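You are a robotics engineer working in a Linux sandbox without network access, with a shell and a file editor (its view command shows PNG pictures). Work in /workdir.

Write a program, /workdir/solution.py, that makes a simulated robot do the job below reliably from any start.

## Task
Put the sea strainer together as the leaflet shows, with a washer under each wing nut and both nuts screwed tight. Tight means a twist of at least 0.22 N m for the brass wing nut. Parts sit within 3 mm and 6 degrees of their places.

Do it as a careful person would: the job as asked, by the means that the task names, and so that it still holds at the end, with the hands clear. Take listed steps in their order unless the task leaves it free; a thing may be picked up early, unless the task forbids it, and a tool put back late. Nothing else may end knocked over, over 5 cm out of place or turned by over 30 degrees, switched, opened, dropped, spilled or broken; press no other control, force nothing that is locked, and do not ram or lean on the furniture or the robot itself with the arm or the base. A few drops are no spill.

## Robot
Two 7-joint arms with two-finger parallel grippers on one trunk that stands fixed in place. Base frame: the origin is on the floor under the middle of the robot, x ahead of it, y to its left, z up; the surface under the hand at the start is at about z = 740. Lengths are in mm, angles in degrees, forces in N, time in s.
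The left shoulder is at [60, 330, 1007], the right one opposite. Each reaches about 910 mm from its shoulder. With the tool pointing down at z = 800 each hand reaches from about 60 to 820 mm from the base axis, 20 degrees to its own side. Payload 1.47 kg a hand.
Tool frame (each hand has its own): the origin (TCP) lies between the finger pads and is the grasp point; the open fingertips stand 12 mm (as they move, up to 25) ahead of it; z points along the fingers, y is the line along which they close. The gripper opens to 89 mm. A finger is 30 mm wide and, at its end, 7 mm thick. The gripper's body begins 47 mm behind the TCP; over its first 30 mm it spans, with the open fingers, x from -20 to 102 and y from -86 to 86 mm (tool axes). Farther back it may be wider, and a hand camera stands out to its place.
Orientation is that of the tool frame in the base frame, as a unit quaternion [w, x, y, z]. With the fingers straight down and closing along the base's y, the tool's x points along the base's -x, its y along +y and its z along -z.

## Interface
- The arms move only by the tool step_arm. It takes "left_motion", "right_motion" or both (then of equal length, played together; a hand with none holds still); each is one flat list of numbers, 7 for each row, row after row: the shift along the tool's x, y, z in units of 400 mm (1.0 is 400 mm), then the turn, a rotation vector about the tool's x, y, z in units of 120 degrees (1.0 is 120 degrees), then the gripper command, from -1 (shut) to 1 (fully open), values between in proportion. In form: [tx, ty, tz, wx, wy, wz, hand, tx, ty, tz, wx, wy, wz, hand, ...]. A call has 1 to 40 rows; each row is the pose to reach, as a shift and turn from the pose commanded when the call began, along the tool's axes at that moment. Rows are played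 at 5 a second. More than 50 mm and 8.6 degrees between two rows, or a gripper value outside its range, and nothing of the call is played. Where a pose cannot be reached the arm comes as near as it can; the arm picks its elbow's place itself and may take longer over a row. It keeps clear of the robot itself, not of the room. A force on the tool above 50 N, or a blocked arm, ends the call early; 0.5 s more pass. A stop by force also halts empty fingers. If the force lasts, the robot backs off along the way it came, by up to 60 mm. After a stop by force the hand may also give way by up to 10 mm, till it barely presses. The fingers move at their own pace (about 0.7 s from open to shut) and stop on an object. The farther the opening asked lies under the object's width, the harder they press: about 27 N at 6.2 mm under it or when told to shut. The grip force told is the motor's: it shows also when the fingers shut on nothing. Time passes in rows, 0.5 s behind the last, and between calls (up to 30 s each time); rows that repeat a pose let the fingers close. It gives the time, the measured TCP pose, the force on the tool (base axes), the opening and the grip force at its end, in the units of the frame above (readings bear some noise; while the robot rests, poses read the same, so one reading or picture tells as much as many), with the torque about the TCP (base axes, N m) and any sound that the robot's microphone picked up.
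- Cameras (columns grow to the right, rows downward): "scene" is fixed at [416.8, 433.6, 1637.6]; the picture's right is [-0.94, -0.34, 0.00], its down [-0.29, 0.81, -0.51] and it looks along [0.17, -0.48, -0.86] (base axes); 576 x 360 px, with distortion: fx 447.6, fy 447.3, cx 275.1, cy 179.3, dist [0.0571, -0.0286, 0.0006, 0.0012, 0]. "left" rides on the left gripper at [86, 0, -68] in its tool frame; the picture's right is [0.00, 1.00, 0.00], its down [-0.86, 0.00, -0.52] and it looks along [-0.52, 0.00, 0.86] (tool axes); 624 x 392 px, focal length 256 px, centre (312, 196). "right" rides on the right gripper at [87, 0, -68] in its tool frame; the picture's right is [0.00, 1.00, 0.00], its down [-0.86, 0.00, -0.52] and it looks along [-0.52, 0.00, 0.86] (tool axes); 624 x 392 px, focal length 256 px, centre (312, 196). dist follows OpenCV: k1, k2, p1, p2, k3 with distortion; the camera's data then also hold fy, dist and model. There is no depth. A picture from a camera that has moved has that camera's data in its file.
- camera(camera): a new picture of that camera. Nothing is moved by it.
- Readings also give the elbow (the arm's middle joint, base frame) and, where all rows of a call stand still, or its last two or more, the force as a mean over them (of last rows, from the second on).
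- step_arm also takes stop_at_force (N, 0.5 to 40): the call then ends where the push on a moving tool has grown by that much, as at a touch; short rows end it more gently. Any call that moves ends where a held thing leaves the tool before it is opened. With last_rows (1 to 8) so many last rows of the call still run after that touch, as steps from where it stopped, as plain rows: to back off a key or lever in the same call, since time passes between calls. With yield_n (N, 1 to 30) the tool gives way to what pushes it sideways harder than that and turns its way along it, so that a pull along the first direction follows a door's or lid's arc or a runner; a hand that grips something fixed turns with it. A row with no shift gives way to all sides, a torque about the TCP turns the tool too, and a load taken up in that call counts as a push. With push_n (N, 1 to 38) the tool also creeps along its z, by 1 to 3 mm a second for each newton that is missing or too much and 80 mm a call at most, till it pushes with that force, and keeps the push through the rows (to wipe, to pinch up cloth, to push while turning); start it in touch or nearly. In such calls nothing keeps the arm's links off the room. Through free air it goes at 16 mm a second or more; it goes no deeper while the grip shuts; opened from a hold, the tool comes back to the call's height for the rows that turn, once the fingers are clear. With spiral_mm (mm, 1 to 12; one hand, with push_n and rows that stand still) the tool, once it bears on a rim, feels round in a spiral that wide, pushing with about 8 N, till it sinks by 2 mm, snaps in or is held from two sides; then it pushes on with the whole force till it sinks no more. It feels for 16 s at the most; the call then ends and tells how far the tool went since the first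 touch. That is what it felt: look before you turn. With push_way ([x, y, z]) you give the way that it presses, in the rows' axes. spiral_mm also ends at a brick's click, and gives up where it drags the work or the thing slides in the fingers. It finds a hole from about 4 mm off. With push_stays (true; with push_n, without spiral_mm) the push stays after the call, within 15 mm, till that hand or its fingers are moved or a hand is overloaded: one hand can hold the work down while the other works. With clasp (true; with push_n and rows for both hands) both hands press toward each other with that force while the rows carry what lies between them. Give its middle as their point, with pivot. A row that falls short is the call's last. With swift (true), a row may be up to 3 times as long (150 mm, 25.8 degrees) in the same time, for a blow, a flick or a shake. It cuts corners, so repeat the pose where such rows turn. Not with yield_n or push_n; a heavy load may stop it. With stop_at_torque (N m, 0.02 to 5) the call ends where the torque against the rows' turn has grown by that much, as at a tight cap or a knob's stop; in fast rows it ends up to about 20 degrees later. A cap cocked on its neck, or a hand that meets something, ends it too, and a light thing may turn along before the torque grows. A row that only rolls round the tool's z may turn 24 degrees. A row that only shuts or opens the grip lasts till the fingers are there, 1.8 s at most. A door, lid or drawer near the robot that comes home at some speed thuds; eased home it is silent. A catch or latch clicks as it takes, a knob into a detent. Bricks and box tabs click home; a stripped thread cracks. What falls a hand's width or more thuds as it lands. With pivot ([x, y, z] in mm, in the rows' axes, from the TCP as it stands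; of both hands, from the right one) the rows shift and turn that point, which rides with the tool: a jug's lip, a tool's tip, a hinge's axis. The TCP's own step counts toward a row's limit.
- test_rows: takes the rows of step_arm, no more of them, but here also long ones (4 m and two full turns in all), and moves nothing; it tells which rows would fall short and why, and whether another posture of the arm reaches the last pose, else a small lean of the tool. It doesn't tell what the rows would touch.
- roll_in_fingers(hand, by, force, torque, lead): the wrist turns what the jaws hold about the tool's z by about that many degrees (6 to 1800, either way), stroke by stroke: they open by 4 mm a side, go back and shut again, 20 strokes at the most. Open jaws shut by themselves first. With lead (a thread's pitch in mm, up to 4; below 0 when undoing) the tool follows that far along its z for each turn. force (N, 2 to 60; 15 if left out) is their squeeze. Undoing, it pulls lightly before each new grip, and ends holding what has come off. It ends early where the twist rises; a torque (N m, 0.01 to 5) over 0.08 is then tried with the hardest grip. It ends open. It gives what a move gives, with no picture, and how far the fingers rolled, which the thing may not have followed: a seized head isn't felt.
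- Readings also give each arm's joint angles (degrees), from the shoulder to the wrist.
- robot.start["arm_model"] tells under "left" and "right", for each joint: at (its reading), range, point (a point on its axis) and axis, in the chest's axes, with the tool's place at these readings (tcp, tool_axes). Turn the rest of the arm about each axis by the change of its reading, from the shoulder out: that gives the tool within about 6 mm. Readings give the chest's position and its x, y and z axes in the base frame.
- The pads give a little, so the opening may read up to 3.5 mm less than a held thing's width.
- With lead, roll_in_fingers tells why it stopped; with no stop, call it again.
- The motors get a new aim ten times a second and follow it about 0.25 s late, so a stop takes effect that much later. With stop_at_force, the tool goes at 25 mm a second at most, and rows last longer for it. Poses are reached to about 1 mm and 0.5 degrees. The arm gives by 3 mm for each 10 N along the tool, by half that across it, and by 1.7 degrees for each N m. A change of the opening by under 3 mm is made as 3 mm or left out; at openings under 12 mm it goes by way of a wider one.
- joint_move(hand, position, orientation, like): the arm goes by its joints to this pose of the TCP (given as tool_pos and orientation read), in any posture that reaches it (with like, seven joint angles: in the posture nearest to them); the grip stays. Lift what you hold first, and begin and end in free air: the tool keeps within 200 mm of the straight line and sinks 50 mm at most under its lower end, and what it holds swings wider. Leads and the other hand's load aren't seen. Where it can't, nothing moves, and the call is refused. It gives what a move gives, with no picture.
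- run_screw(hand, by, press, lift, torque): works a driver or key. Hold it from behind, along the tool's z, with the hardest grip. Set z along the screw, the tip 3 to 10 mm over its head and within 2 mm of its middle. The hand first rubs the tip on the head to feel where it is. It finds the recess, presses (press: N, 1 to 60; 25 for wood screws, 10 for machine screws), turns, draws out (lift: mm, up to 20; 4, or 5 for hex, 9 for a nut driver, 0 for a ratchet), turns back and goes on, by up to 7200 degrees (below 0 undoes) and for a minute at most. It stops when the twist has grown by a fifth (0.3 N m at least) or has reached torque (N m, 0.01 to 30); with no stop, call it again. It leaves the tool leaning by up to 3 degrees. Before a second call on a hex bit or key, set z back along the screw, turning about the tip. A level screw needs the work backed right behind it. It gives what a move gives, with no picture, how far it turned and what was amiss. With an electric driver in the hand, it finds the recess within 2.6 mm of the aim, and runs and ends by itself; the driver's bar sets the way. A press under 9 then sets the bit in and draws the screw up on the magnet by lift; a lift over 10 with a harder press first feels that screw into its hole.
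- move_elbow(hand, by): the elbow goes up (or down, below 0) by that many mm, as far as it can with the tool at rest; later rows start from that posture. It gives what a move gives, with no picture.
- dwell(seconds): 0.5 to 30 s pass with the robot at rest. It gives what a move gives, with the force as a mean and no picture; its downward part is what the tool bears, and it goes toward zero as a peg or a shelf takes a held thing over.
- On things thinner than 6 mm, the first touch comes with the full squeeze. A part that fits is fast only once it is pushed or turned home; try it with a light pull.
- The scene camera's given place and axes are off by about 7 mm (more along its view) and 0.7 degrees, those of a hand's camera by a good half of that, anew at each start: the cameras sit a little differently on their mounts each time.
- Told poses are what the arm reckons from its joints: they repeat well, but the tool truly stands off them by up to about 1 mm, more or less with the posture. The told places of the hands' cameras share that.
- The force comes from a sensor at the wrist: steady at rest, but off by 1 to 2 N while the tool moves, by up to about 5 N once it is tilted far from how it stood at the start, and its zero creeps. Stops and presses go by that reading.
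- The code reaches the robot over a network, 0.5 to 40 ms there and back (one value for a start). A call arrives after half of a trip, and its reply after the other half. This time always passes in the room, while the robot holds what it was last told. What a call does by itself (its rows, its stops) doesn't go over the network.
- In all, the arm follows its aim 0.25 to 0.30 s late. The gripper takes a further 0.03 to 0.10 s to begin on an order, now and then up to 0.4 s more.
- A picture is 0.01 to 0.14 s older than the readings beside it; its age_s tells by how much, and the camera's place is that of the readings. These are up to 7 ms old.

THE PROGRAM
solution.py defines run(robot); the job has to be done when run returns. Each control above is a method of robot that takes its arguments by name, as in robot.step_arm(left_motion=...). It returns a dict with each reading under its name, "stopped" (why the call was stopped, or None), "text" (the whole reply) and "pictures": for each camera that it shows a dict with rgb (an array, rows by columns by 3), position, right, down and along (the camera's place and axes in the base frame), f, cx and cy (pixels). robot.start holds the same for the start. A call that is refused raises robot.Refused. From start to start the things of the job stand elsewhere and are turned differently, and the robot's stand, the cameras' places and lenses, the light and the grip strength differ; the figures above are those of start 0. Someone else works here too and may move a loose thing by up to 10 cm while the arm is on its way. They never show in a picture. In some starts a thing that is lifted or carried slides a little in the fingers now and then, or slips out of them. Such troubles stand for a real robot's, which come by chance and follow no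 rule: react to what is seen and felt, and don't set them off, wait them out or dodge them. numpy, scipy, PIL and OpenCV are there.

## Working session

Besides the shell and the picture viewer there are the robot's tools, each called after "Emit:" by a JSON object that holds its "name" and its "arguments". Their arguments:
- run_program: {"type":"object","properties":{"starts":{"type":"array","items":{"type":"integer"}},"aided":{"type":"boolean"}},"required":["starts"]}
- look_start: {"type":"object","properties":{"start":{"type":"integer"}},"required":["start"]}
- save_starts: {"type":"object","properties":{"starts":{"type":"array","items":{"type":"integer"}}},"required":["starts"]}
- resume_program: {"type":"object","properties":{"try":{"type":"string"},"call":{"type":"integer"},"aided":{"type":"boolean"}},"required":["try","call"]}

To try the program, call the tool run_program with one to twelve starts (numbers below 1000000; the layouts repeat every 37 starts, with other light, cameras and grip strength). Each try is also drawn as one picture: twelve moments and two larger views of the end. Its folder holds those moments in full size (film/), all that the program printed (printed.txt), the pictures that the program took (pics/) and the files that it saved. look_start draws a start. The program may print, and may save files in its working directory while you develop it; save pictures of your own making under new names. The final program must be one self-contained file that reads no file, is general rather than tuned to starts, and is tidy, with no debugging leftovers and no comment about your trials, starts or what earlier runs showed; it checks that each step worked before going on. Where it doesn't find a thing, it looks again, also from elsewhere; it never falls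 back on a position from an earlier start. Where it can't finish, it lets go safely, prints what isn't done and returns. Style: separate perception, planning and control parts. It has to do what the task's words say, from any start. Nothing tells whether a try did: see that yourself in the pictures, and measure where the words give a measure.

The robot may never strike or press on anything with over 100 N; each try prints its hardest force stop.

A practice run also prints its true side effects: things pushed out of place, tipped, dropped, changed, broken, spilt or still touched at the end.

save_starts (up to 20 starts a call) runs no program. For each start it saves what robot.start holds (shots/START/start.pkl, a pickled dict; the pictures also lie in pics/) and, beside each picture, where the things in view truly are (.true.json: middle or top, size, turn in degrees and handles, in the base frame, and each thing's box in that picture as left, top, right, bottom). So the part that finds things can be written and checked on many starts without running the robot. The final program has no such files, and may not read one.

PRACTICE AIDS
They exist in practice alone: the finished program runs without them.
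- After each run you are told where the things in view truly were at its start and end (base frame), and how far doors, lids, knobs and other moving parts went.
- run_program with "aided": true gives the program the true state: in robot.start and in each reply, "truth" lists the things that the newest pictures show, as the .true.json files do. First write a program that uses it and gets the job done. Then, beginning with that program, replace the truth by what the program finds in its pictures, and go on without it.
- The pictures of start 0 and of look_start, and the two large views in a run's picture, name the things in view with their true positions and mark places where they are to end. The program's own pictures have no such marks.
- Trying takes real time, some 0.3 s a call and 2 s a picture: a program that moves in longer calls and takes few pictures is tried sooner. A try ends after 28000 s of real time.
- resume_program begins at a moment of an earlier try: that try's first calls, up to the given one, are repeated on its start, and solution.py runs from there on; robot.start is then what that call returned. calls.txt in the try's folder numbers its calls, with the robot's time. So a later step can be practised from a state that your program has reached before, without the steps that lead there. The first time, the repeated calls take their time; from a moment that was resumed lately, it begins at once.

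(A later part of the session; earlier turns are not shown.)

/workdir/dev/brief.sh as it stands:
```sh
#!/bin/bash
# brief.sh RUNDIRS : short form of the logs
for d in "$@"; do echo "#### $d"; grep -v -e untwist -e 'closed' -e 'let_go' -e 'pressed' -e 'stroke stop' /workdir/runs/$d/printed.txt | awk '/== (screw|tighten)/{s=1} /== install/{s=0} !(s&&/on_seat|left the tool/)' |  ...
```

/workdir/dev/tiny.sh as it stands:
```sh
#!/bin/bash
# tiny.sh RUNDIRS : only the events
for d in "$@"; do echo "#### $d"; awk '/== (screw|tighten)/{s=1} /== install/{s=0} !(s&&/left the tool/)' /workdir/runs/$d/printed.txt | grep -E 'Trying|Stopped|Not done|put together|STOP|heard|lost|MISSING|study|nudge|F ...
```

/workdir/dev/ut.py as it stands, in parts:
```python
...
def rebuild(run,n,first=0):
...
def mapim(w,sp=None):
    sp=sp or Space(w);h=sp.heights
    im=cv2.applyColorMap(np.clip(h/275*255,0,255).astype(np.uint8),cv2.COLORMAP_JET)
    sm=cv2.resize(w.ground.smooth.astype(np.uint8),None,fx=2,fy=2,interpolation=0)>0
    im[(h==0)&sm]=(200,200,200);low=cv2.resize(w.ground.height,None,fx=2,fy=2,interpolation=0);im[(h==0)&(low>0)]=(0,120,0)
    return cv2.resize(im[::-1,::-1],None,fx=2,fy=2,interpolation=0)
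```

Emit:
{"name": "run_program", "arguments": {"starts": [1,2,3,26], "aided": true}}

```text
start 1: the program ran to its end; ended at 926 s after 675 calls; force stops 0; side effects: none; picture: runs/030_start1/film.png
truly, at the start (base frame, mm): strainer basket middle [584.0, -43.0, 783.0], turned -178.0 degrees; lid seal middle [667.0, -300.0, 750.0], turned 88.0 degrees; clear lid middle [724.0, -174.0, 758.0], turned 176.0 degrees; lid yoke middle [624.0, 211.0, 752.0], turned 98.0 degrees; steel washer middle [717.0, 143.0, 749.0], turned 93.0 degrees; steel washer middle [715.0, 198.0, 749.0], turned 90.0 degrees; brass wing nut middle [525.0, 95.0, 749.0], turned -99.0 degrees; brass wing nut middle [561.0, 35.0, 749.0], turned 163.0 degrees; strainer leaflet middle [392.0, -10.0, 873.0], turned 89.0 degrees
truly, at the end (base frame, mm): lid seal middle [729.0, -9.0, 822.0], turned 156.0 degrees; clear lid middle [730.0, -10.0, 835.0], turned -138.0 degrees; lid yoke middle [729.0, -10.0, 835.0], turned 90.0 degrees; steel washer middle [729.0, -78.0, 840.0], turned 93.0 degrees; steel washer middle [729.0, 58.0, 839.0], turned 1.0 degrees; brass wing nut middle [730.0, 58.0, 852.0], turned -106.0 degrees; brass wing nut middle [730.0, -78.0, 852.0], turned -28.0 degrees; screw box middle [340.0, 490.0, 765.0], turned 95.0 degrees; protection tape middle [340.0, -540.0, 764.0], turned 90.0 degrees
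 cpu 51
[590]   on_seat v111 0.89/0.9 [0.4 0.4 1.5] [730.7 -77.7 853.6] tl1 | err[0.7 0.3 0.6] tl0 dyaw-0.0
[604]   wind_up FAILED
[604]    wind from 93 305:0.00/12.7/0/F1 309:0.00/12.7/0/F1 313:0.01/13.3/0/F1 317:0.01/12.7/0/F1 321:0.00/12.7/0/F1 325:0.04/13.3/1/F2 329:0.00/12.7/0/F1 333:0.00/12.7/0/F1
Trying again: a wing nut is not tight yet.
[606] == tighten (1,) clock 828.2 real 539 cpu 51
[610]   on_seat v112 0.92/0.8 [ 0.1 -0.  -2. ] [729.4 -76.9 849.6] tl1 | err[-0.6  1.1 -2.4] tl0 dyaw0.1
[623]     STOP stopped in row 2 (right hand): the held thing left the tool; the commanded pose is now the measured one
[625]    wind from 143 221:0.25/11.2/8/F2 225:0.26/11.5/9/F1 229:0.26/11.5/9/F2 233:0.26/11.5/9/F2 237:0.30/12.1/9/F2 241:0.29/12.4/10/F1 245:0.05/13.9/2/F1 249:0.66/15.5/20/F2
[626]     STOP stopped in row 3 (right hand): the held thing left the tool; the commanded pose is now the measured one
[628]   stroke stop roll 232
[629]   on_seat v113 0.89/0.8 [-0.1  0.  -1. ] [730.8 -76.8 850.6] tl1 | err[ 0.8  1.2 -1.4] tl0 dyaw-0.6
[629] == tighten (-1,) clock 861.9 real 576 cpu 51
[635]   on_seat v114 0.86/0.8 [ 0.4  0.3 -1.5] [729.7  57.9 850.4] tl1 | err[-0.3 -0.1 -1.6] tl0 dyaw0.8
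[640]    wind from 278 259:0.60/15.2/19/F2
[641]     STOP stopped in row 3 (left hand): the held thing left the tool; the commanded pose is now the measured one
[643]   stroke stop roll 276
[644]   on_seat v115 0.85/0.8 [ 0.6  0.1 -1.1] [729.4  58.1 850.8] tl1 | err[-0.6  0.1 -1.2] tl0 dyaw0.3
[644] == tighten (1,) clock 882.1 real 587 cpu 51
[650]   on_seat v116 0.91/0.8 [-0.1 -0.3 -1.6] [730.2 -78.9 849.6] tl0 | err[ 0.2 -0.9 -2.4] tl0 dyaw-0.4
[655]    wind from 49 67:0.65/15.2/20/F2
[656]     STOP stopped in row 3 (right hand): the held thing left the tool; the commanded pose is now the measured one
[658]   stroke stop roll 50
[659]   on_seat v117 0.94/0.8 [-0.1  0.1 -1.2] [730.7 -78.5 850.5] tl1 | err[ 0.7 -0.5 -1.5] tl0 dyaw0.5
[659] == tighten (-1,) clock 903.9 real 598 cpu 52
[664]   on_seat v118 0.81/0.9 [ 0.3 -0.3  0.3] [731.6  57.4 852.5] tl1 | err[ 1.6 -0.6  0.5] tl0 dyaw0.2
[669]    wind from 277 259:0.55/14.9/19/F2
[670]     STOP stopped in row 3 (left hand): the held thing left the tool; the commanded pose is now the measured one
[672]   stroke stop roll 275
[673]   on_seat v119 0.84/0.8 [ 0.7 -0.1 -1. ] [729.8  58.1 850.9] tl1 | err[-0.2  0.1 -1.1] tl0 dyaw-0.0
The strainer is put together and both nuts are tight.
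[675] == end clock 926.2 real 610 cpu 52

start 2: the program ran to its end; ended at 739 s after 542 calls; force stops 0; side effects: none; picture: runs/030_start2/film.png
truly, at the start (base frame, mm): strainer basket middle [607.0, 138.0, 783.0], turned -16.0 degrees; lid seal middle [561.0, 277.0, 747.0], turned -85.0 degrees; clear lid middle [377.0, -78.0, 758.0], turned -158.0 degrees; lid yoke middle [663.0, -212.0, 749.0], turned -91.0 degrees; steel washer middle [585.0, -192.0, 749.0], turned -90.0 degrees; steel washer middle [585.0, -248.0, 749.0], turned -90.0 degrees; brass wing nut middle [434.0, 42.0, 749.0], turned 84.0 degrees; brass wing nut middle [397.0, -246.0, 749.0], turned -59.0 degrees
truly, at the end (base frame, mm): lid seal middle [571.0, -40.0, 822.0], turned -82.0 degrees; clear lid middle [570.0, -41.0, 835.0], turned -146.0 degrees; lid yoke middle [569.0, -40.0, 835.0], turned -90.0 degrees; steel washer middle [569.0, -108.0, 840.0], turned -6.0 degrees; steel washer middle [570.0, 28.0, 839.0], turned -1.0 degrees; brass wing nut middle [570.0, 28.0, 852.0], turned -146.0 degrees; brass wing nut middle [570.0, -108.0, 852.0], turned 121.0 degrees

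[465]    wind from 104 305:0.10/10.0/5/F2 309:0.11/9.5/4/F3 313:0.11/10.0/4/F3 317:0.12/10.0/4/F3 321:0.12/10.0/4/F3 325:0.12/10.0/4/F3 329:0.13/10.0/4/F3 333:0.13/10.0/5/F3
[466]     STOP stopped in row 3 (right hand): the held thing left the tool; the commanded pose is now the measured one
Trying again: a wing nut is not tight yet.
[468] == tighten (-1,) clock 639.1 real 447 cpu 40
[472]   on_seat v92 0.87/0.8 [ 0.1 -0.2 -1.5] [ 569.3 -108.3  850.2] tl1 | err[-0.7 -0.3 -1.8] tl0 dyaw1.4
[487]    wind from 142 248:0.28/11.2/9/F1 252:0.29/11.6/9/F1 256:0.30/11.6/10/F1 260:0.30/11.6/10/F1 264:0.32/11.6/10/F1 268:0.31/12.1/10/F1 272:0.32/12.1/12/F1 276:0.39/12.4/12/F1
[488]     STOP stopped in row 3 (right hand): the held thing left the tool; the commanded pose is now the measured one
[490]   stroke stop roll 259
[491]   on_seat v93 0.91/0.8 [-0.2  0.  -1.2] [ 570.5 -108.5  850.5] tl1 | err[ 0.5 -0.5 -1.5] tl0 dyaw0.5
[491] == tighten (1,) clock 671.4 real 481 cpu 41
[495]   untwist right [ 123.6   48.1 -159.2  136.    15.7   90.    59. ] -> [-23.  -43.    0.1 135.9   0.3  87.2  78. ]
[499]   on_seat v94 0.86/0.8 [-0.5  0.  -0.5] [568.6  26.4 851.7] tl0 | err[-1.4 -1.6 -0.3] tl0 dyaw-0.8
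[504]    wind from 245 226:0.46/15.6/14/F1
[505]     STOP stopped in row 3 (left hand): the held thing left the tool; the commanded pose is now the measured one
[507]   stroke stop roll 243
[508]   on_seat v95 0.82/0.8 [-0.5  0.3 -0.3] [568.9  27.2 851.8] tl1 | err[-1.1 -0.8 -0.2] tl0 dyaw-1.3
[508] == tighten (-1,) clock 694.6 real 493 cpu 41
[515]   on_seat v96 0.92/0.8 [ 0.3 -0.1 -1.5] [ 569.6 -107.8  850.5] tl1 | err[-0.4  0.2 -1.5] tl0 dyaw-0.4
[520]    wind from 82 101:0.51/14.8/17/F1
[521]     STOP stopped in row 3 (right hand): the held thing left the tool; the commanded pose is now the measured one
[523]   stroke stop roll 83
[524]   on_seat v97 0.90/0.8 [ 0.4  0.2 -1.5] [ 569.5 -108.5  850.4] tl1 | err[-0.5 -0.5 -1.6] tl0 dyaw0.2
[524] == tighten (1,) clock 716.2 real 503 cpu 41
[530]   on_seat v98 0.86/0.8 [-0.4  0.3 -0.5] [569.3  27.5 851.5] tl1 | err[-0.7 -0.5 -0.5] tl0 dyaw-0.7
[535]    wind from 244 226:0.45/15.6/13/F1
[536]     STOP stopped in row 3 (left hand): the held thing left the tool; the commanded pose is now the measured one
[538]   stroke stop roll 243
[539]   on_seat v99 0.83/0.8 [-0.6  0.1 -0.2] [568.9  27.2 851.9] tl0 | err[-1.1 -0.8 -0.1] tl0 dyaw0.2
The strainer is put together and both nuts are tight.
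[542] == end clock 739.0 real 513 cpu 41

start 3: the program ran to its end; ended at 772 s after 578 calls; force stops 0; side effects: none; picture: runs/030_start3/film.png
truly, at the start (base frame, mm): strainer basket middle [410.0, 8.0, 783.0], turned 131.0 degrees; lid seal middle [511.0, 219.0, 742.0], turned -53.0 degrees; clear lid middle [359.0, 149.0, 758.0], turned 171.0 degrees; lid yoke middle [657.0, -225.0, 752.0], turned -97.0 degrees; steel washer middle [585.0, -142.0, 749.0], turned -90.0 degrees; steel washer middle [585.0, -198.0, 749.0], turned -90.0 degrees; brass wing nut middle [669.0, -50.0, 749.0], turned 154.0 degrees; brass wing nut middle [429.0, -101.0, 749.0], turned -169.0 degrees
truly, at the end (base frame, mm): clear lid middle [571.0, 10.0, 835.0], turned 141.0 degrees; lid yoke middle [571.0, 10.0, 835.0], turned -90.0 degrees; steel washer middle [571.0, -58.0, 839.0], turned 1.0 degrees; steel washer middle [570.0, 78.0, 840.0], turned 1.0 degrees; brass wing nut middle [570.0, -58.0, 852.0], turned 16.0 degrees; brass wing nut middle [570.0, 78.0, 852.0], turned -60.0 degrees
186
[495]   on_seat v98 0.95/0.8 [ 0.  -0.2 -1.2] [570.7  77.7 850.4] tl1 | err[ 0.7 -0.3 -1.6] tl0 dyaw0.4
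[495] == tighten (-1,) clock 666.1 real 435 cpu 39
[502]   on_seat v99 0.91/0.8 [-0.6 -0.3 -0.9] [570.1 -57.2 851.3] tl0 | err[ 0.1  0.8 -0.7] tl0 dyaw-0.8
[511]     STOP stopped in row 2 (right hand): the held thing left the tool; the commanded pose is now the measured one
[514]     STOP stopped in row 2 (right hand): the held thing left the tool; the commanded pose is now the measured one
[521]    wind from 113 181:0.34/12.5/12/F1 185:0.02/12.7/0/F1 189:0.00/12.7/0/F0 193:0.01/12.7/0/F0 197:0.05/13.5/2/F1 201:0.01/14.8/0/F1 205:0.01/14.8/0/F1 209:0.49/14.8/17/F1
[522]     STOP stopped in row 3 (right hand): the held thing left the tool; the commanded pose is now the measured one
[524]   stroke stop roll 193
[525]   on_seat v100 0.91/0.8 [-0.2  0.3 -1.6] [570.2 -56.8 850.1] tl0 | err[ 0.2  1.2 -1.9] tl0 dyaw-0.0
[525] == tighten (1,) clock 707.2 real 466 cpu 39
[532]   on_seat v101 0.92/0.8 [ 0.2 -0.2 -1. ] [570.9  77.1 850.7] tl0 | err[ 0.9 -0.9 -1.3] tl0 dyaw0.4
[542]    wind from 185 164:0.25/10.9/9/F2 160:0.28/11.2/9/F1 156:0.29/11.2/9/F1 152:0.30/11.7/10/F2 148:0.32/12.0/10/F1 144:0.37/11.7/11/F1
[543]     STOP stopped in row 3 (left hand): the held thing left the tool; the commanded pose is now the measured one
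[545]   stroke stop roll 161
[546]   on_seat v102 0.92/0.8 [-0.2 -0.2 -1.1] [570.5  77.2 850.3] tl0 | err[ 0.5 -0.8 -1.7] tl0 dyaw0.6
[546] == tighten (-1,) clock 732.4 real 483 cpu 39
[551]   on_seat v103 0.93/0.8 [-0.   0.3 -1.6] [570.3 -56.9 850.3] tl1 | err[ 0.3  1.1 -1.7] tl0 dyaw-0.3
[556]    wind from 192 211:0.50/15.1/16/F1
[557]     STOP stopped in row 3 (right hand): the held thing left the tool; the commanded pose is now the measured one
[559]   stroke stop roll 194
[560]   on_seat v104 0.91/0.8 [-0.2  0.3 -1.5] [570.1 -56.7 850.4] tl0 | err[ 0.1  1.3 -1.6] tl0 dyaw-0.9
[560] == tighten (1,) clock 749.8 real 492 cpu 40
[566]   on_seat v105 0.95/0.8 [-0.2 -0.2 -1.2] [570.2  77.5 850.4] tl0 | err[ 0.2 -0.5 -1.6] tl0 dyaw-0.3
[572]    wind from 156 137:0.25/11.2/8/F1 133:0.42/12.5/11/F1
[573]     STOP stopped in row 3 (left hand): the held thing left the tool; the commanded pose is now the measured one
[575]   stroke stop roll 150
[576]   on_seat v106 0.92/0.8 [-0.1 -0.1 -1.1] [570.5  77.2 850.4] tl1 | err[ 0.5 -0.8 -1.6] tl0 dyaw-0.3
The strainer is put together and both nuts are tight.
[578] == end clock 772.4 real 505 cpu 40

start 26: the program ran to its end; ended at 192 s after 160 calls; force stops 0; side effects: none; picture: runs/030_start26/film.png
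truly, at the start (base frame, mm): strainer basket middle [413.0, 145.0, 783.0], turned 37.0 degrees; lid seal middle [717.0, 257.0, 742.0], turned -56.0 degrees; clear lid middle [664.0, 107.0, 758.0], turned -19.0 degrees; lid yoke middle [699.0, -139.0, 748.0], turned -66.0 degrees; steel washer middle [585.0, -142.0, 749.0], turned -90.0 degrees; steel washer middle [585.0, -198.0, 749.0], turned -90.0 degrees; brass wing nut middle [519.0, -267.0, 749.0], turned 42.0 degrees; brass wing nut middle [386.0, -229.0, 749.0], turned 16.0 degrees
truly, at the end (base frame, mm): lid seal middle [571.0, 10.0, 822.0], turned -92.0 degrees; clear lid middle [570.0, 10.0, 835.0], turned -33.0 degrees; lid yoke middle [699.0, -139.0, 748.0], turned -66.0 degrees; steel washer middle [585.0, -142.0, 749.0], turned -90.0 degrees; steel washer middle [585.0, -198.0, 749.0], turned -90.0 degrees; brass wing nut middle [519.0, -267.0, 749.0], turned 42.0 degrees; strainer leaflet middle [893.0, -94.0, 873.0], turned -92.0 degrees; screw box middle [960.0, -490.0, 765.0], turned -85.0 degrees
11.2 821.6] tl0 | err[ 0.7  1.2 -0.4] tl0
[134] == install ('lid',) clock 163.0 real 132 cpu 25
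[140] take v34 left [664.6 108.3 779. ] hd60 ln0 seats w50 e0 c0 sc0.95 [664.7 108.3 757.5] tl0 | err[ 0.7  1.3 -0.5] tl0
[143]   closed 48.7 27.6 z 779.2 F [-0.3  0.2 -0.2]
[145]   held v35 0.96/0.8 slid [ 0.3 -0.  -0.4] [-0.1 -0.1  0.6] [664.  108.  773.8] tl0 | err[ 1.   1.  -0.2] tl0
[148]   held v36 0.92/0.8 slid [ 0.2 -0.1  0.2] [-0.1  0.3  0.2] [570.3  10.4 884.7] tl0 | err[ 0.3  0.4 -0.3] tl0
[151]   insert True [570.7  11.  856.1] hd46 ln0 off [0.3 0.3 0.3] F [-0.2  0.1  0.3] gap 48.7
[151]   let_go [571.   11.3 856.4] hd46 ln0 gap 48.7 F [-0.2  0.1  0.3]
[155]   on_seat v37 0.98/1.0 [0.1 0.5 0.1] [570.9  11.1 834.9] tl1 | err[ 0.9  1.1 -0.1] tl0
[155] == install ('yoke',) clock 184.8 real 150 cpu 26
[160]   study yoke
Trying again: the right arm found no way aside.
[160]   study yoke
Trying again: the right arm found no way aside.
[160]   study yoke
Trying again: the right arm found no way aside.
[160]   study yoke
Trying again: the right arm found no way aside.
[160]   study yoke
Trying again: the right arm found no way aside.
[160]   study yoke
Trying again: the right arm found no way aside.
[160]   study yoke
Trying again: the right arm found no way aside.
[160]   study yoke
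Trying again: the right arm found no way aside.
[160]   study yoke
Trying again: the right arm found no way aside.
[160]   study yoke
Trying again: the right arm found no way aside.
[160]   study yoke
Trying again: the right arm found no way aside.
[160]   study yoke
Trying again: the right arm found no way aside.
[160]   study yoke
Trying again: the right arm found no way aside.
[160]   study yoke
Trying again: the right arm found no way aside.
[160]   study yoke
Trying again: the right arm found no way aside.
[160]   study yoke
Trying again: the right arm found no way aside.
[160]   study yoke
Trying again: the right arm found no way aside.
[160]   study yoke
Trying again: the right arm found no way aside.
[160]   study yoke
Trying again: the right arm found no way aside.
[160]   study yoke
Trying again: the right arm found no way aside.
Stopped: the yoke could not be put in its place.
Stopped: the right arm found no way aside.
Not done: the yoke is not in its place; the nut is not in its place; the nut is not in its place; the washer is not in its place; the washer is not in its place; a wing nut is not tight; a wing nut is not tight.
[160] == end clock 192.4 real 160 cpu 32
```

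```bash
cd /workdir; dev/tiny.sh 030_start1 030_start2 030_start3; dev/brief.sh 030_start26 | head -50
```

```text
#### 030_start1
[33] <basket> [72] <seal> [96] <lid> [118] <yoke> [160] <washer> [199] <washer> [209] STOP stopped in row 2 (left hand): the held thing left the tool
Trying again: the fingers did not close on the washer.
[218] lost washer v47 [532.9 -6.6 740.5]
[229] STOP stopped in row 4 (right hand): the held thing left the tool
Trying again: the washer slipped out of the fingers.
[229] lost washer v49 [571.7 -15. 788.1]
Trying again: the fingers did not close on the washer.
[273] <nut> Trying again: the right arm fell short of its pose.
Trying again: the nut did not come free.
[397] <nut> Trying again: the left arm fell short of its pose.
Trying again: the nut did not come free.
[604] wind_up FAILED
Trying again: a wing nut is not tight yet.
The strainer is put together and both nuts are tight.
[675] == end clock 926.2
#### 030_start2
[32] <basket> [55] <seal> [81] <lid> [108] <yoke> [131] <washer> [158] <washer> [182] <nut> [306] <nut> [465] wind_up FAILED
Trying again: a wing nut is not tight yet.
The strainer is put together and both nuts are tight.
[542] == end clock 739.0
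#### 030_start3
[32] <basket> [53] <seal> [78] <lid> [100] <yoke> [123] <washer> [144] <washer> [165] <nut> [280] <nut> The strainer is put together and both nuts are tight.
[578] == end clock 772.4
#### 030_start26
[33] body [570. 10.1 740.1] 0.04 [(array([ 0.2, -2. , 11.8]), [0.03, 0.12, -0.23]), (array([-2.3, -3.2, 4.2]), [0.16, -0.14, 0.03])]
[33] == install ('basket',) clock 41.1
[39] take v11 right [412.5 145.2 833.7] hd-143 ln0 seats w8 e0 c3 sc0.81 [412.2 145.3 782.3] tl0 | err[-0.8 0.3 -0.7] tl0 dyaw0.2
[44] held v12 0.73/0.7 slid [-0.2 -0.1 0.1] [ 0. 0. -0.] [411.8 145.2 799. ] tl0 | err[-0.2 0.2 -1. ] tl0 dyaw0.2
[46] STOP stopped in row 5 (right hand): the held thing left the tool
Trying again: the basket slipped out of the fingers.
[46] lost basket v12 [487.6 80.7 854.7]
[56] take v15 right [455. 110.8 833.6] hd-132 ln0 seats w8 e0 c0 sc0.80 [454.8 110.9 782.2] tl0 | err[-0.2 -0.1 -0.8] tl0 dyaw-0.3
[61] held v16 0.67/0.7 slid [-0.4 -0.4 0. ] [-0.1 -0.2 0.1] [454. 111.6 798.5] tl0 | err[-1. -0.4 -1.5] tl0 dyaw-0.3
[64] held v17 0.84/0.7 slid [ 1.5 0.1 -0.2] [-0. 1. -0.1] [568.2 11.8 909.8] tl1 | err[-0.8 -0.2 -1.2] tl0 dyaw0.2
[67] insert True [570.1 10.5 848.3] hd-90 ln1 off [ 0.4 0.3 -0.2] F [0. 0.4 0.6] gap 8.1
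[71] on_seat v18 0.92/0.7 [ 0.5 -0.2 -0.4] [569.8 9.8 796.4] tl0 | err[-0.2 0.8 -0.6] tl0 dyaw-0.4
[71] == install ('seal',) clock 97.0
[79] take v20 left [752.7 278. 767.1] hd-60 ln8 seats w10 e0 c6 sc0.85 [717.6 258.1 741.8] tl0 | err[ 0.6 1.1 -0.2] tl0
[84] held v21 0.48/0.8 slid [ 7.1 -1.7 2.3] [-3.7 0.8 2.9] [713.2 262.8 754.7] tl4 | err[-0.8 0.8 3.7] tl11
[86] STOP stopped in row 6 (left hand): the held thing left the tool
Trying again: the seal slipped out of the fingers.
[86] lost seal v21 [653.9 160.6 809.6]
[96] take v24 left [676.4 259.7 767.3] hd-165 ln2 seats w10 e0 c0 sc0.91 [686.7 221.3 743.2] tl2 | err[ 0.7 1.3 -0.8] tl2
Trying again: a finger met something over the seal.
[105] take v26 left [658.3 249.1 767.3] hd-135 ln2 seats w10 e0 c2 sc0.90 [686.7 221.2 743.4] tl2 | err[ 0.7 1.2 -0.6] tl2
Trying again: a finger met something over the seal.
[114] take v28 left [697.5 259.6 767.4] hd165 ln2 seats w10 e0 c4 sc0.90 [686.7 221.3 743.5] tl2 | err[ 0.7 1.3 -0.5] tl2
[119] held v29 0.92/0.8 slid [ 0.9 0.6 -0.1] [-0.9 -1.3 -0.4] [687.2 221.1 759.3] tl3 | err[-0.8 1.1 -0.7] tl2
[123] held v30 0.90/0.8 slid [0.2 0.3 0.1] [ 0. 0.1 -0.4] [571.5 10.6 869.6] tl0 | err[ 0.5 0.6 -1.4] tl0
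[126] insert True [591.1 46.2 848.4] hd149 ln2 off [ 0.1 -0. 2.3] F [-0.7 0.5 0.4] gap 10.5
[130] on_seat v31 0.89/0.7 [ 0.5 0.4 -0.4] [571.4 11.1 821.2] tl0 | err[ 0.4 1.1 -0.8] tl0
[134] on_seat v32 0.91/0.8 [ 0.9 0.6 -0.2] [571.7 11.2 821.6] tl0 | err[ 0.7 1.2 -0.4] tl0
[134] == install ('lid',) clock 163.0
[140] take v34 left [664.6 108.3 779. ] hd60 ln0 seats w50 e0 c0 sc0.95 [664.7 108.3 757.5] tl0 | err[ 0.7 1.3 -0.5] tl0
[145] held v35 0.96/0.8 slid [ 0.3 -0. -0.4] [-0.1 -0.1 0.6] [664. 108. 773.8] tl0 | err[ 1. 1. -0.2] tl0
[148] held v36 0.92/0.8 slid [ 0.2 -0.1 0.2] [-0.1 0.3 0.2] [570.3 10.4 884.7] tl0 | err[ 0.3 0.4 -0.3] tl0
[151] insert True [570.7 11. 856.1] hd46 ln0 off [0.3 0.3 0.3] F [-0.2 0.1 0.3] gap 48.7
[155] on_seat v37 0.98/1.0 [0.1 0.5 0.1] [570.9 11.1 834.9] tl1 | err[ 0.9 1.1 -0.1] tl0
[155] == install ('yoke',) clock 184.8
[160] study yoke
Trying again: the right arm found no way aside.
[160] study yoke
Trying again: the right arm found no way aside.
[160] study yoke
Trying again: the right arm found no way aside.
[160] study yoke
Trying again: the right arm found no way aside.
[160] study yoke
Trying again: the right arm found no way aside.
[160] study yoke
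Trying again: the right arm found no way aside.
[160] study yoke
Trying again: the right arm found no way aside.
```

```bash
cd /workdir/dev; sed -n 150,162p ../runs/030_start26/calls.txt; tail -4 ../runs/030_start26/joints.txt; grep right ../runs/030_start26/joints.txt | tail -3; grep -A3 "install ('yoke" ../runs/030_start26/printed.txt; head -12 ../runs/030_start26/printed.txt; python - <<'EOF'
from ut import *
w=rebuild('030_start26',37)
cv2.imwrite('/workdir/v/m.png',mapim(w))
for p in w.parts: print(p.kind,p.pose is not None and p.middle)
EOF
```

```text
150 178.7 s step_arm
151 181.4 s step_arm
152 182.6 s step_arm
153 183.5 s step_arm
154 184.8 s step_arm
155 184.8 s camera
156 185.0 s test_rows
157 188.7 s step_arm
158 188.7 s test_rows
159 192.4 s step_arm
160 192.4 s camera
(153, 'left', [570.1, 11.9, 885.9], [0.003, -0.388, 0.922, 0.0], [23.1, 29.8, 11.2, 90.6, -6.7, 60.1, -98.2], [231.0, 246.1, 1235.9])
(154, 'left', [570.2, 11.7, 886.1], [0.003, -0.388, 0.922, 0.0], [23.1, 29.8, 11.2, 90.6, -6.7, 60.1, -98.2], [231.0, 246.1, 1235.9])
(157, 'left', [301.8, 429.0, 1070.9], [-0.002, 0.767, -0.641, -0.001], [-3.7, -44.2, -11.8, 135.6, -8.5, 87.9, -91.8], [-107.9, 330.0, 1253.1])
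(159, 'right', [704.0, -142.7, 860.5], [0.093, 0.53, 0.832, -0.136], [17.7, 55.2, 9.7, 52.3, -25.8, 81.4, -85.5], [315.1, -240.0, 1131.8])
(70, 'right', [570.4, 10.7, 878.0], [0.006, 0.708, 0.706, -0.006], [19.4, 34.2, 19.0, 86.1, -12.8, 62.2, -48.4], [248.0, -245.2, 1221.2])
(73, 'right', [301.8, -431.7, 1068.6], [-0.002, 0.958, 0.287, 0.0], [-10.9, -43.2, -7.9, 135.9, -5.2, 87.1, -49.7], [-101.1, -306.0, 1256.0])
(159, 'right', [704.0, -142.7, 860.5], [0.093, 0.53, 0.832, -0.136], [17.7, 55.2, 9.7, 52.3, -25.8, 81.4, -85.5], [315.1, -240.0, 1131.8])
[155] == install ('yoke',) clock 184.8 real 150 cpu 26
[160]   study yoke
Trying again: the right arm found no way aside.
[160]   study yoke
[3]   untwist right [ 34.8 -57.  -32.6 133.9 -26.9  97.4 -85.6] -> [ -19.5  -43.2   -2.   136.1   -1.4   87.1 -118.5]
[21]   untwist left [ 31.9 -54.9 -31.5 134.  -25.3  96.1 142.2] -> [-23.4 -43.    0.4 135.9   0.4  87.2 109.4]
[33] body [570.   10.1 740.1] 0.04 [(array([ 0.2, -2. , 11.8]), [0.03, 0.12, -0.23]), (array([-2.3, -3.2,  4.2]), [0.16, -0.14, 0.03])]
[33]    yoke 0.90 [ 698.7 -138.1  749.5] tl8 | err[-0.3  0.9  1.5] tl8 dyaw-0.2
[33]    lid 0.95 [664.2 107.3 757.6] tl0 | err[ 0.2  0.3 -0.4] tl0
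[33]    basket 0.88 [411.8 145.  782.8] tl1 | err[-1.2  0.  -0.2] tl0 dyaw0.2
[33]    seal 0.89 [715.7 256.2 744. ] tl0 | err[-1.3 -0.8  2. ] tl0
[33]    nut 0.88 [ 518.9 -265.8  749.7] tl89 | err[-0.1  1.2  0.7] tl90 dyaw0.8
[33]    nut 0.85 [ 385.7 -229.1  748.6] tl91 | err[-0.3 -0.1 -0.4] tl90 dyaw-0.4
[33]    washer 0.90 [ 585.3 -196.8  750.6] tl3 | err[0.3 1.2 1.6] tl0
[33]    washer 0.89 [ 584.9 -142.6  748.3] tl2 | err[-0.1 -0.6 -0.7] tl0
[33] == install ('basket',) clock 41.1 real 46 cpu 14
yoke [ 699.9 -140.7  746.4]
lid [569.9  10.1 834.5]
basket [570.   10.1 796.7]
seal [570.   10.1 821.9]
nut [ 518.8 -266.8  748.7]
nut [ 387.6 -225.4  748.8]
washer [ 584.9 -198.4  748.7]
washer [ 584.9 -142.6  748.3]
```

View /workdir/v/m.png

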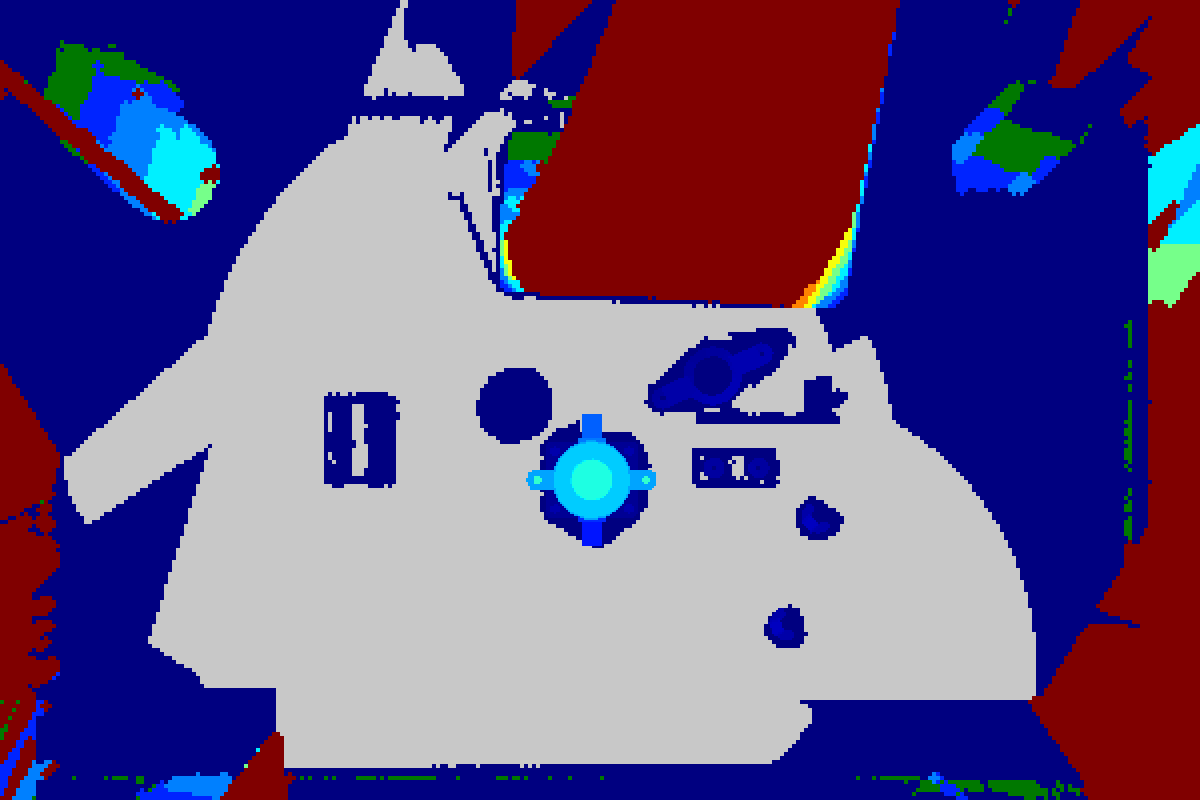

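```bash
cd /workdir; grep -v untwist runs/030_start1/printed.txt | awk '/install \(.yoke/{s=1} /== screw/{s=0} /install \(.nut/{s=1} s' | sed 's/; the commanded pose is now the measured one//; s/  */ /g' | cut -c1-170
```

```text
[118] == install ('yoke',) clock 165.0 real 134 cpu 22
[126] take v30 left [624. 208.7 771.3] hd-82 ln25 seats w70 e0 c43 sc0.80 [623.8 210.3 751.9] tl0 | err[-0.2 -0.7 -0.1] tl0 dyaw0.3
[129] closed 70.1 25.9 z 771.6 F [ 0.3 -0.3 0.1]
[131] held v31 0.97/0.9 slid [0.3 0.1 0.3] [-0.4 -0.1 0.3] [624.5 211. 767.4] tl1 | err[-0.5 0. -0.6] tl1 dyaw0.4
[135] let_go [834.3 233.5 763.6] hd20 ln25 gap 70.1 F [ 0.2 -0.7 -1.7]
[144] take v33 left [831.4 233.3 764.1] hd-160 ln35 seats w70 e0 c44 sc0.96 [832.8 233.8 743. ] tl0 | err[-0.2 0.8 -1. ] tl0 dyaw-0.1
[147] closed 70.1 26.2 z 765.0 F [ 1. -0.4 2.2]
[149] held v34 0.97/0.7 slid [-0.5 -0.8 -0.3] [ 0.3 0.5 -0.1] [831.9 233.4 759.8] tl0 | err[-0.1 0.4 -1.2] tl0 dyaw0.3
[153] held v35 0.99/0.7 slid [-1. 0.5 -0.9] [-0. -0.4 -0. ] [731.1 -8.4 871.3] tl1 | err[ 0.1 0.6 -0.7] tl1 dyaw0.0
[156] insert True [730.3 -9.4 856.9] hd90 ln35 off [-0.3 -0.2 -0.7] F [ 0.5 -0.4 1. ] gap 70.1
[156] let_go [730. -9.6 856.2] hd90 ln35 gap 70.1 F [ 0.5 -0.4 1. ]
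[160] on_seat v36 0.94/0.8 [-0.4 -0.3 -0.8] [730.2 -9.2 834.2] tl1 | err[ 0.2 -0.2 -0.8] tl0 dyaw-0.0
[160] == install ('washer', 1) clock 225.6 real 180 cpu 25
[166] take v38 left [715.4 197.6 769.9] hd180 ln1 DETOUR w24 e0 c90 sc0.88 [715.6 197.9 749.3] tl1 | err[ 0.6 -0.1 0.3] tl0
[169] closed 23.9 25.8 z 770.1 F [0.2 0. 0.1]
[171] held v39 0.92/0.9 slid [-0.7 -0.5 0.4] [ 0.3 -0.4 -0.7] [714.7 198.7 764.4] tl1 | err[-0.3 0.7 -0.6] tl1
[174] let_go [533.4 -7.8 765.1] hd160 ln1 gap 23.9 F [ 0.2 -0.3 0.6]
[183] take v41 left [713.4 154.2 774.5] hd105 ln54 seats w22 e0 c102 sc0.93 [716.6 143.3 748.2] tl1 | err[-0.4 0.3 -0.8] tl0
[187] closed 22.3 26.1 z 774.9 F [-1.2 0.3 4.7]
[189] held v42 0.99/0.9 slid [-0.1 -1. 0.3] [ 0. 0.5 -0.3] [718.4 142.9 760.6] tl1 | err[ 0.4 -0.1 -1.4] tl1
[192] held v43 0.99/0.9 slid [-0.4 0.1 0.5] [-0.1 -0.2 0.5] [731.2 -78.1 867.1] tl0 | err[ 0.2 -0.1 -1.9] tl0
[195] insert True [725.9 -65.8 874.3] hd105 ln54 off [ 0.5 0.2 -0.2] F [ 0.2 -0.5 -0.3] gap 22.3
[195] let_go [726.4 -65.6 874.1] hd105 ln53 gap 22.3 F [ 0.2 -0.5 -0.3]
[199] on_seat v44 0.99/0.9 [ 0.1 -0.4 -1.8] [729.9 -77.3 838. ] tl0 | err[-0.1 -0.3 -2. ] tl0
[199] == install ('washer', -1) clock 273.7 real 212 cpu 30
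[205] take v46 left [538.7 3.5 767. ] hd60 ln54 seats w22 e0 c100 sc0.85 [532.9 -6.6 740.5] tl0 | err[-0.1 0.4 -0.5] tl0
[209] STOP stopped in row 2 (left hand): the held thing left the tool
[210] closed 0.0 21.4 z 766.1 F [ 0.6 -0.1 4.9]
Trying again: the fingers did not close on the washer.
[218] lost washer v47 [532.9 -6.6 740.5]
[221] take v48 right [526.9 -45.1 766.9] hd-45 ln54 seats w22 e0 c106 sc0.94 [518.6 -36.7 738.3] tl0 | err[-1.4 1.3 -2.7] tl0
[225] closed 22.3 26.0 z 766.8 F [-1.1 -1.9 7.3]
[227] held v49 0.96/0.9 slid [-0.2 -0.2 -1. ] [-0. 2.5 0.4] [518.1 -37.5 757.6] tl3 | err[-0.9 1.5 -2.4] tl0
[229] STOP stopped in row 4 (right hand): the held thing left the tool
Trying again: the washer slipped out of the fingers.
[229] lost washer v49 [571.7 -15. 788.1]
[243] take v52 left [546.6 -21.2 767.1] hd60 ln54 seats w22 e0 c99 sc0.94 [540.7 -31.2 739.8] tl0 | err[-0.3 -0.2 -1.2] tl0
[247] closed 0.0 19.4 z 766.2 F [ 0.9 -0.9 4.3]
Trying again: the fingers did not close on the washer.
[257] take v54 right [542.3 -51. 767. ] hd-60 ln54 seats w22 e0 c105 sc0.95 [536.5 -41. 738.5] tl0 | err[-0.5 1. -2.5] tl0
[261] closed 22.9 26.3 z 766.8 F [1.3 0. 5.9]
[263] held v55 0.98/0.9 slid [ 0.5 -0.4 -0.6] [-0. 2.5 -0.3] [536.5 -40.4 756.9] tl3 | err[-0.5 1.6 -2.1] tl0
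[266] held v56 0.98/0.9 slid [-0.2 -0.1 0.5] [ 0.1 1.2 -0. ] [732.1 59.1 866.7] tl1 | err[ 0.1 2.1 -2.3] tl3
[269] insert True [727.3 49.4 875.7] hd-105 ln50 off [-0.2 0.5 -0.4] F [0. 0. 0.5] gap 22.9
[269] let_go [727.1 49.9 875.3] hd-105 ln50 gap 22.9 F [0. 0. 0.5]
[273] on_seat v57 0.98/1.0 [ 0.2 0.7 -1.4] [730.2 60. 838.5] tl0 | err[ 0.2 2. -1.5] tl0
[273] == install ('nut', 1) clock 367.6 real 267 cpu 37
[279] take v59 right [561.5 40.5 766.2] hd-107 ln8 DETOUR w39 e0 c112 sc0.91 [560. 35.7 748.3] tl91 | err[-1. 0.7 -0.7] tl90 dyaw-0.4
[282] closed 39.1 25.5 z 766.1 F [ 0.3 -0.4 0.4]
[284] held v60 0.97/0.9 slid [-0.5 -0. 1.1] [ 0.3 0.2 -0.8] [559.5 35.4 764.4] tl91 | err[-0.5 0.4 -1.6] tl90 dyaw0.4
[287] let_go [ 575.7 -141.6 766.1] hd-80 ln58 gap 39.1 F [0. 0. 0.9]
[295] take v62 right [ 572. -133.9 768.7] hd-169 ln18 seats w18 e0 c17 sc0.89 [ 572.3 -133.8 747.8] tl2 | err[-1.7 1.2 -3.2] tl0 dyaw0.0
[298] closed 18.0 26.2 z 768.8 F [ 1.5 -0.5 4.4]
[300] held v63 0.97/0.9 slid [-1.7 -0.6 0.1] [ 0.6 -2.8 2.1] [ 569.7 -133.2 767.8] tl5 | err[-3.3 -0.2 -3.2] tl0 dyaw-2.0
[303] held v64 0.97/0.9 slid [-1.1 0.2 0. ] [ 0.5 -1.3 -0.3] [731.5 -75.7 878.8] tl2 | err[ 2.5 -1.7 -3.2] tl4 dyaw-1.8
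[307] the right tool went since the first touch: [1.3, -1.2, -11.1] / STOP stopped in row 5 (right hand): it sank and bears again, or is held from two sides
[307] pressed [732.6 -79.6 876.9] [ 1. -0.8 1.3]
[307] insert True [731.2 -78.3 878.4] hd-28 ln12 off [ 1.4 -1.3 -1.5] F [ 1. -0.8 1.3] gap 18.0
[308] pressed [725.5 -75. 875.7] [-9.1 3.7 -1.8]
[308] let_go [725.5 -75. 875.7] hd132 ln11 gap 17.7 F [-9.1 3.7 -1.8]
Trying again: the right arm fell short of its pose.
[318] take v66 right [728.8 -78.4 874.7] hd121 ln25 seats w18 e0 c27 sc0.76 [731.3 -77.7 856. ] tl8 | err[ 1.3 0.3 -3. ] tl0 dyaw8.1
[321] closed 18.9 26.0 z 874.7 F [-2. -2.2 1.3]
[322] let_go [727.9 -79.7 874.7] hd121 ln25 gap 18.9 F [-2.3 -2.4 0.2]
Trying again: the nut did not come free.
[327] on_seat v67 0.85/0.9 [-0.2 -0.3 5.1] [731.6 -78.1 856.8] tl1 | err[ 1.6 -0.1 -2.2] tl0 dyaw0.4
[397] == install ('nut', -1) clock 533.4 real 357 cpu 43
[403] take v80 right [517.2 97.7 767.7] hd171 ln16 DETOUR w39 e0 c210 sc0.83 [525.5 96.4 748.9] tl88 | err[ 0.5 1.4 -0.1] tl90 dyaw-0.2
[406] closed 39.1 26.2 z 767.8 F [ 0.2 -0.3 1. ]
[408] held v81 0.99/0.9 slid [ 0.1 -0.6 1.1] [-0.4 1.8 1.6] [525.5 97.5 763.9] tl90 | err[-0.5 1.5 -1.1] tl90 dyaw0.4
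[411] let_go [550.2 -27.7 772.4] hd160 ln34 gap 39.1 F [0.4 0. 1.2]
[421] take v83 right [538.3 -23.5 768.4] hd-19 ln25 DETOUR w39 e0 c231 sc0.87 [544. -25.8 747.5] tl121 | err[-1. 0.2 -0.5] tl121 dyaw1.8
[424] closed 39.1 25.6 z 768.3 F [ 0.1 -0.2 0.8]
[426] held v84 0.96/0.9 slid [-0. -0.3 -0.3] [-0.2 0.6 -0. ] [543.7 -25.4 764.7] tl121 | err[-0.3 -0.4 -0.3] tl120 dyaw1.9
[430] let_go [555.2 -33.7 769.3] hd-60 ln58 gap 39.1 F [ 0. -0.3 0.6]
[438] take v86 right [548.8 -23.8 764.3] hd-64 ln0 DETOUR w39 e0 c141 sc0.88 [551.5 -29.4 746.4] tl90 | err[ 0.5 -0.4 -2.6] tl90 dyaw-0.3
[441] closed 38.8 25.0 z 764.3 F [1.3 0.1 4.1]
[443] held v87 0.98/0.9 slid [-0.5 -0.6 -0.2] [-0. -0.9 1. ] [551.6 -29.9 782.9] tl91 | err[ 0.6 -0.9 -2.1] tl90 dyaw0.1
[446] let_go [559.3 -37.1 766.6] hd-60 ln58 gap 38.8 F [ 0. -0.3 1.1]
[456] take v89 left [555.3 -36.3 768.6] hd12 ln11 seats w18 e0 c20 sc0.85 [557.6 -35.3 750.6] tl5 | err[-0.4 -0.3 -0.4] tl0 dyaw-0.6
[459] closed 18.0 25.6 z 767.9 F [ 0.4 -2.3 3.8]
[461] held v90 0.98/0.8 slid [ 0.3 0.4 -0.1] [ 0.4 3. -0.4] [558.1 -34.9 767.6] tl2 | err[ 0.1 0.1 -0.4] tl1 dyaw-0.0
[465] held v91 0.97/0.8 slid [ 0.7 -1. 0.2] [0.2 0.6 0.2] [731.4 59.6 877.2] tl1 | err[ 0.4 0.6 -0.8] tl2 dyaw-0.3
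[469] the left tool went since the first touch: [-0.3, 0.1, 0.0] / STOP stopped in row 5 (left hand): it sank and bears again, or is held from two sides
[469] pressed [731.6 58. 876.1] [ 0.9 -0.5 0.5]
[469] insert True [732. 57.9 875.3] hd180 ln12 off [-0.4 0.1 0.8] F [ 0.9 -0.5 0.5] gap 18.0
[470] pressed [722.8 57.9 874.7] [-12.4 2.4 -2. ]
[470] let_go [722.8 57.9 874.7] hd-4 ln12 gap 16.7 F [-12.4 2.4 -2. ]
Trying again: the left arm fell short of its pose.
[479] take v93 left [728.5 58. 876.4] hd-164 ln25 seats w18 e0 c19 sc0.86 [729.5 58.5 857.7] tl0 | err[-0.5 0.5 -1.3] tl0 dyaw0.4
[482] closed 18.0 26.4 z 876.7 F [ 2.5 -2.2 0.2]
[483] let_go [728.7 57.1 877. ] hd-164 ln25 gap 18.0 F [ 2.9 -2.7 0.1]
Trying again: the nut did not come free.
[488] on_seat v94 0.89/0.9 [ 0.4 -0.1 6.2] [730.2 58.6 858. ] tl1 | err[ 0.2 0.6 -1. ] tl0 dyaw0.8
```

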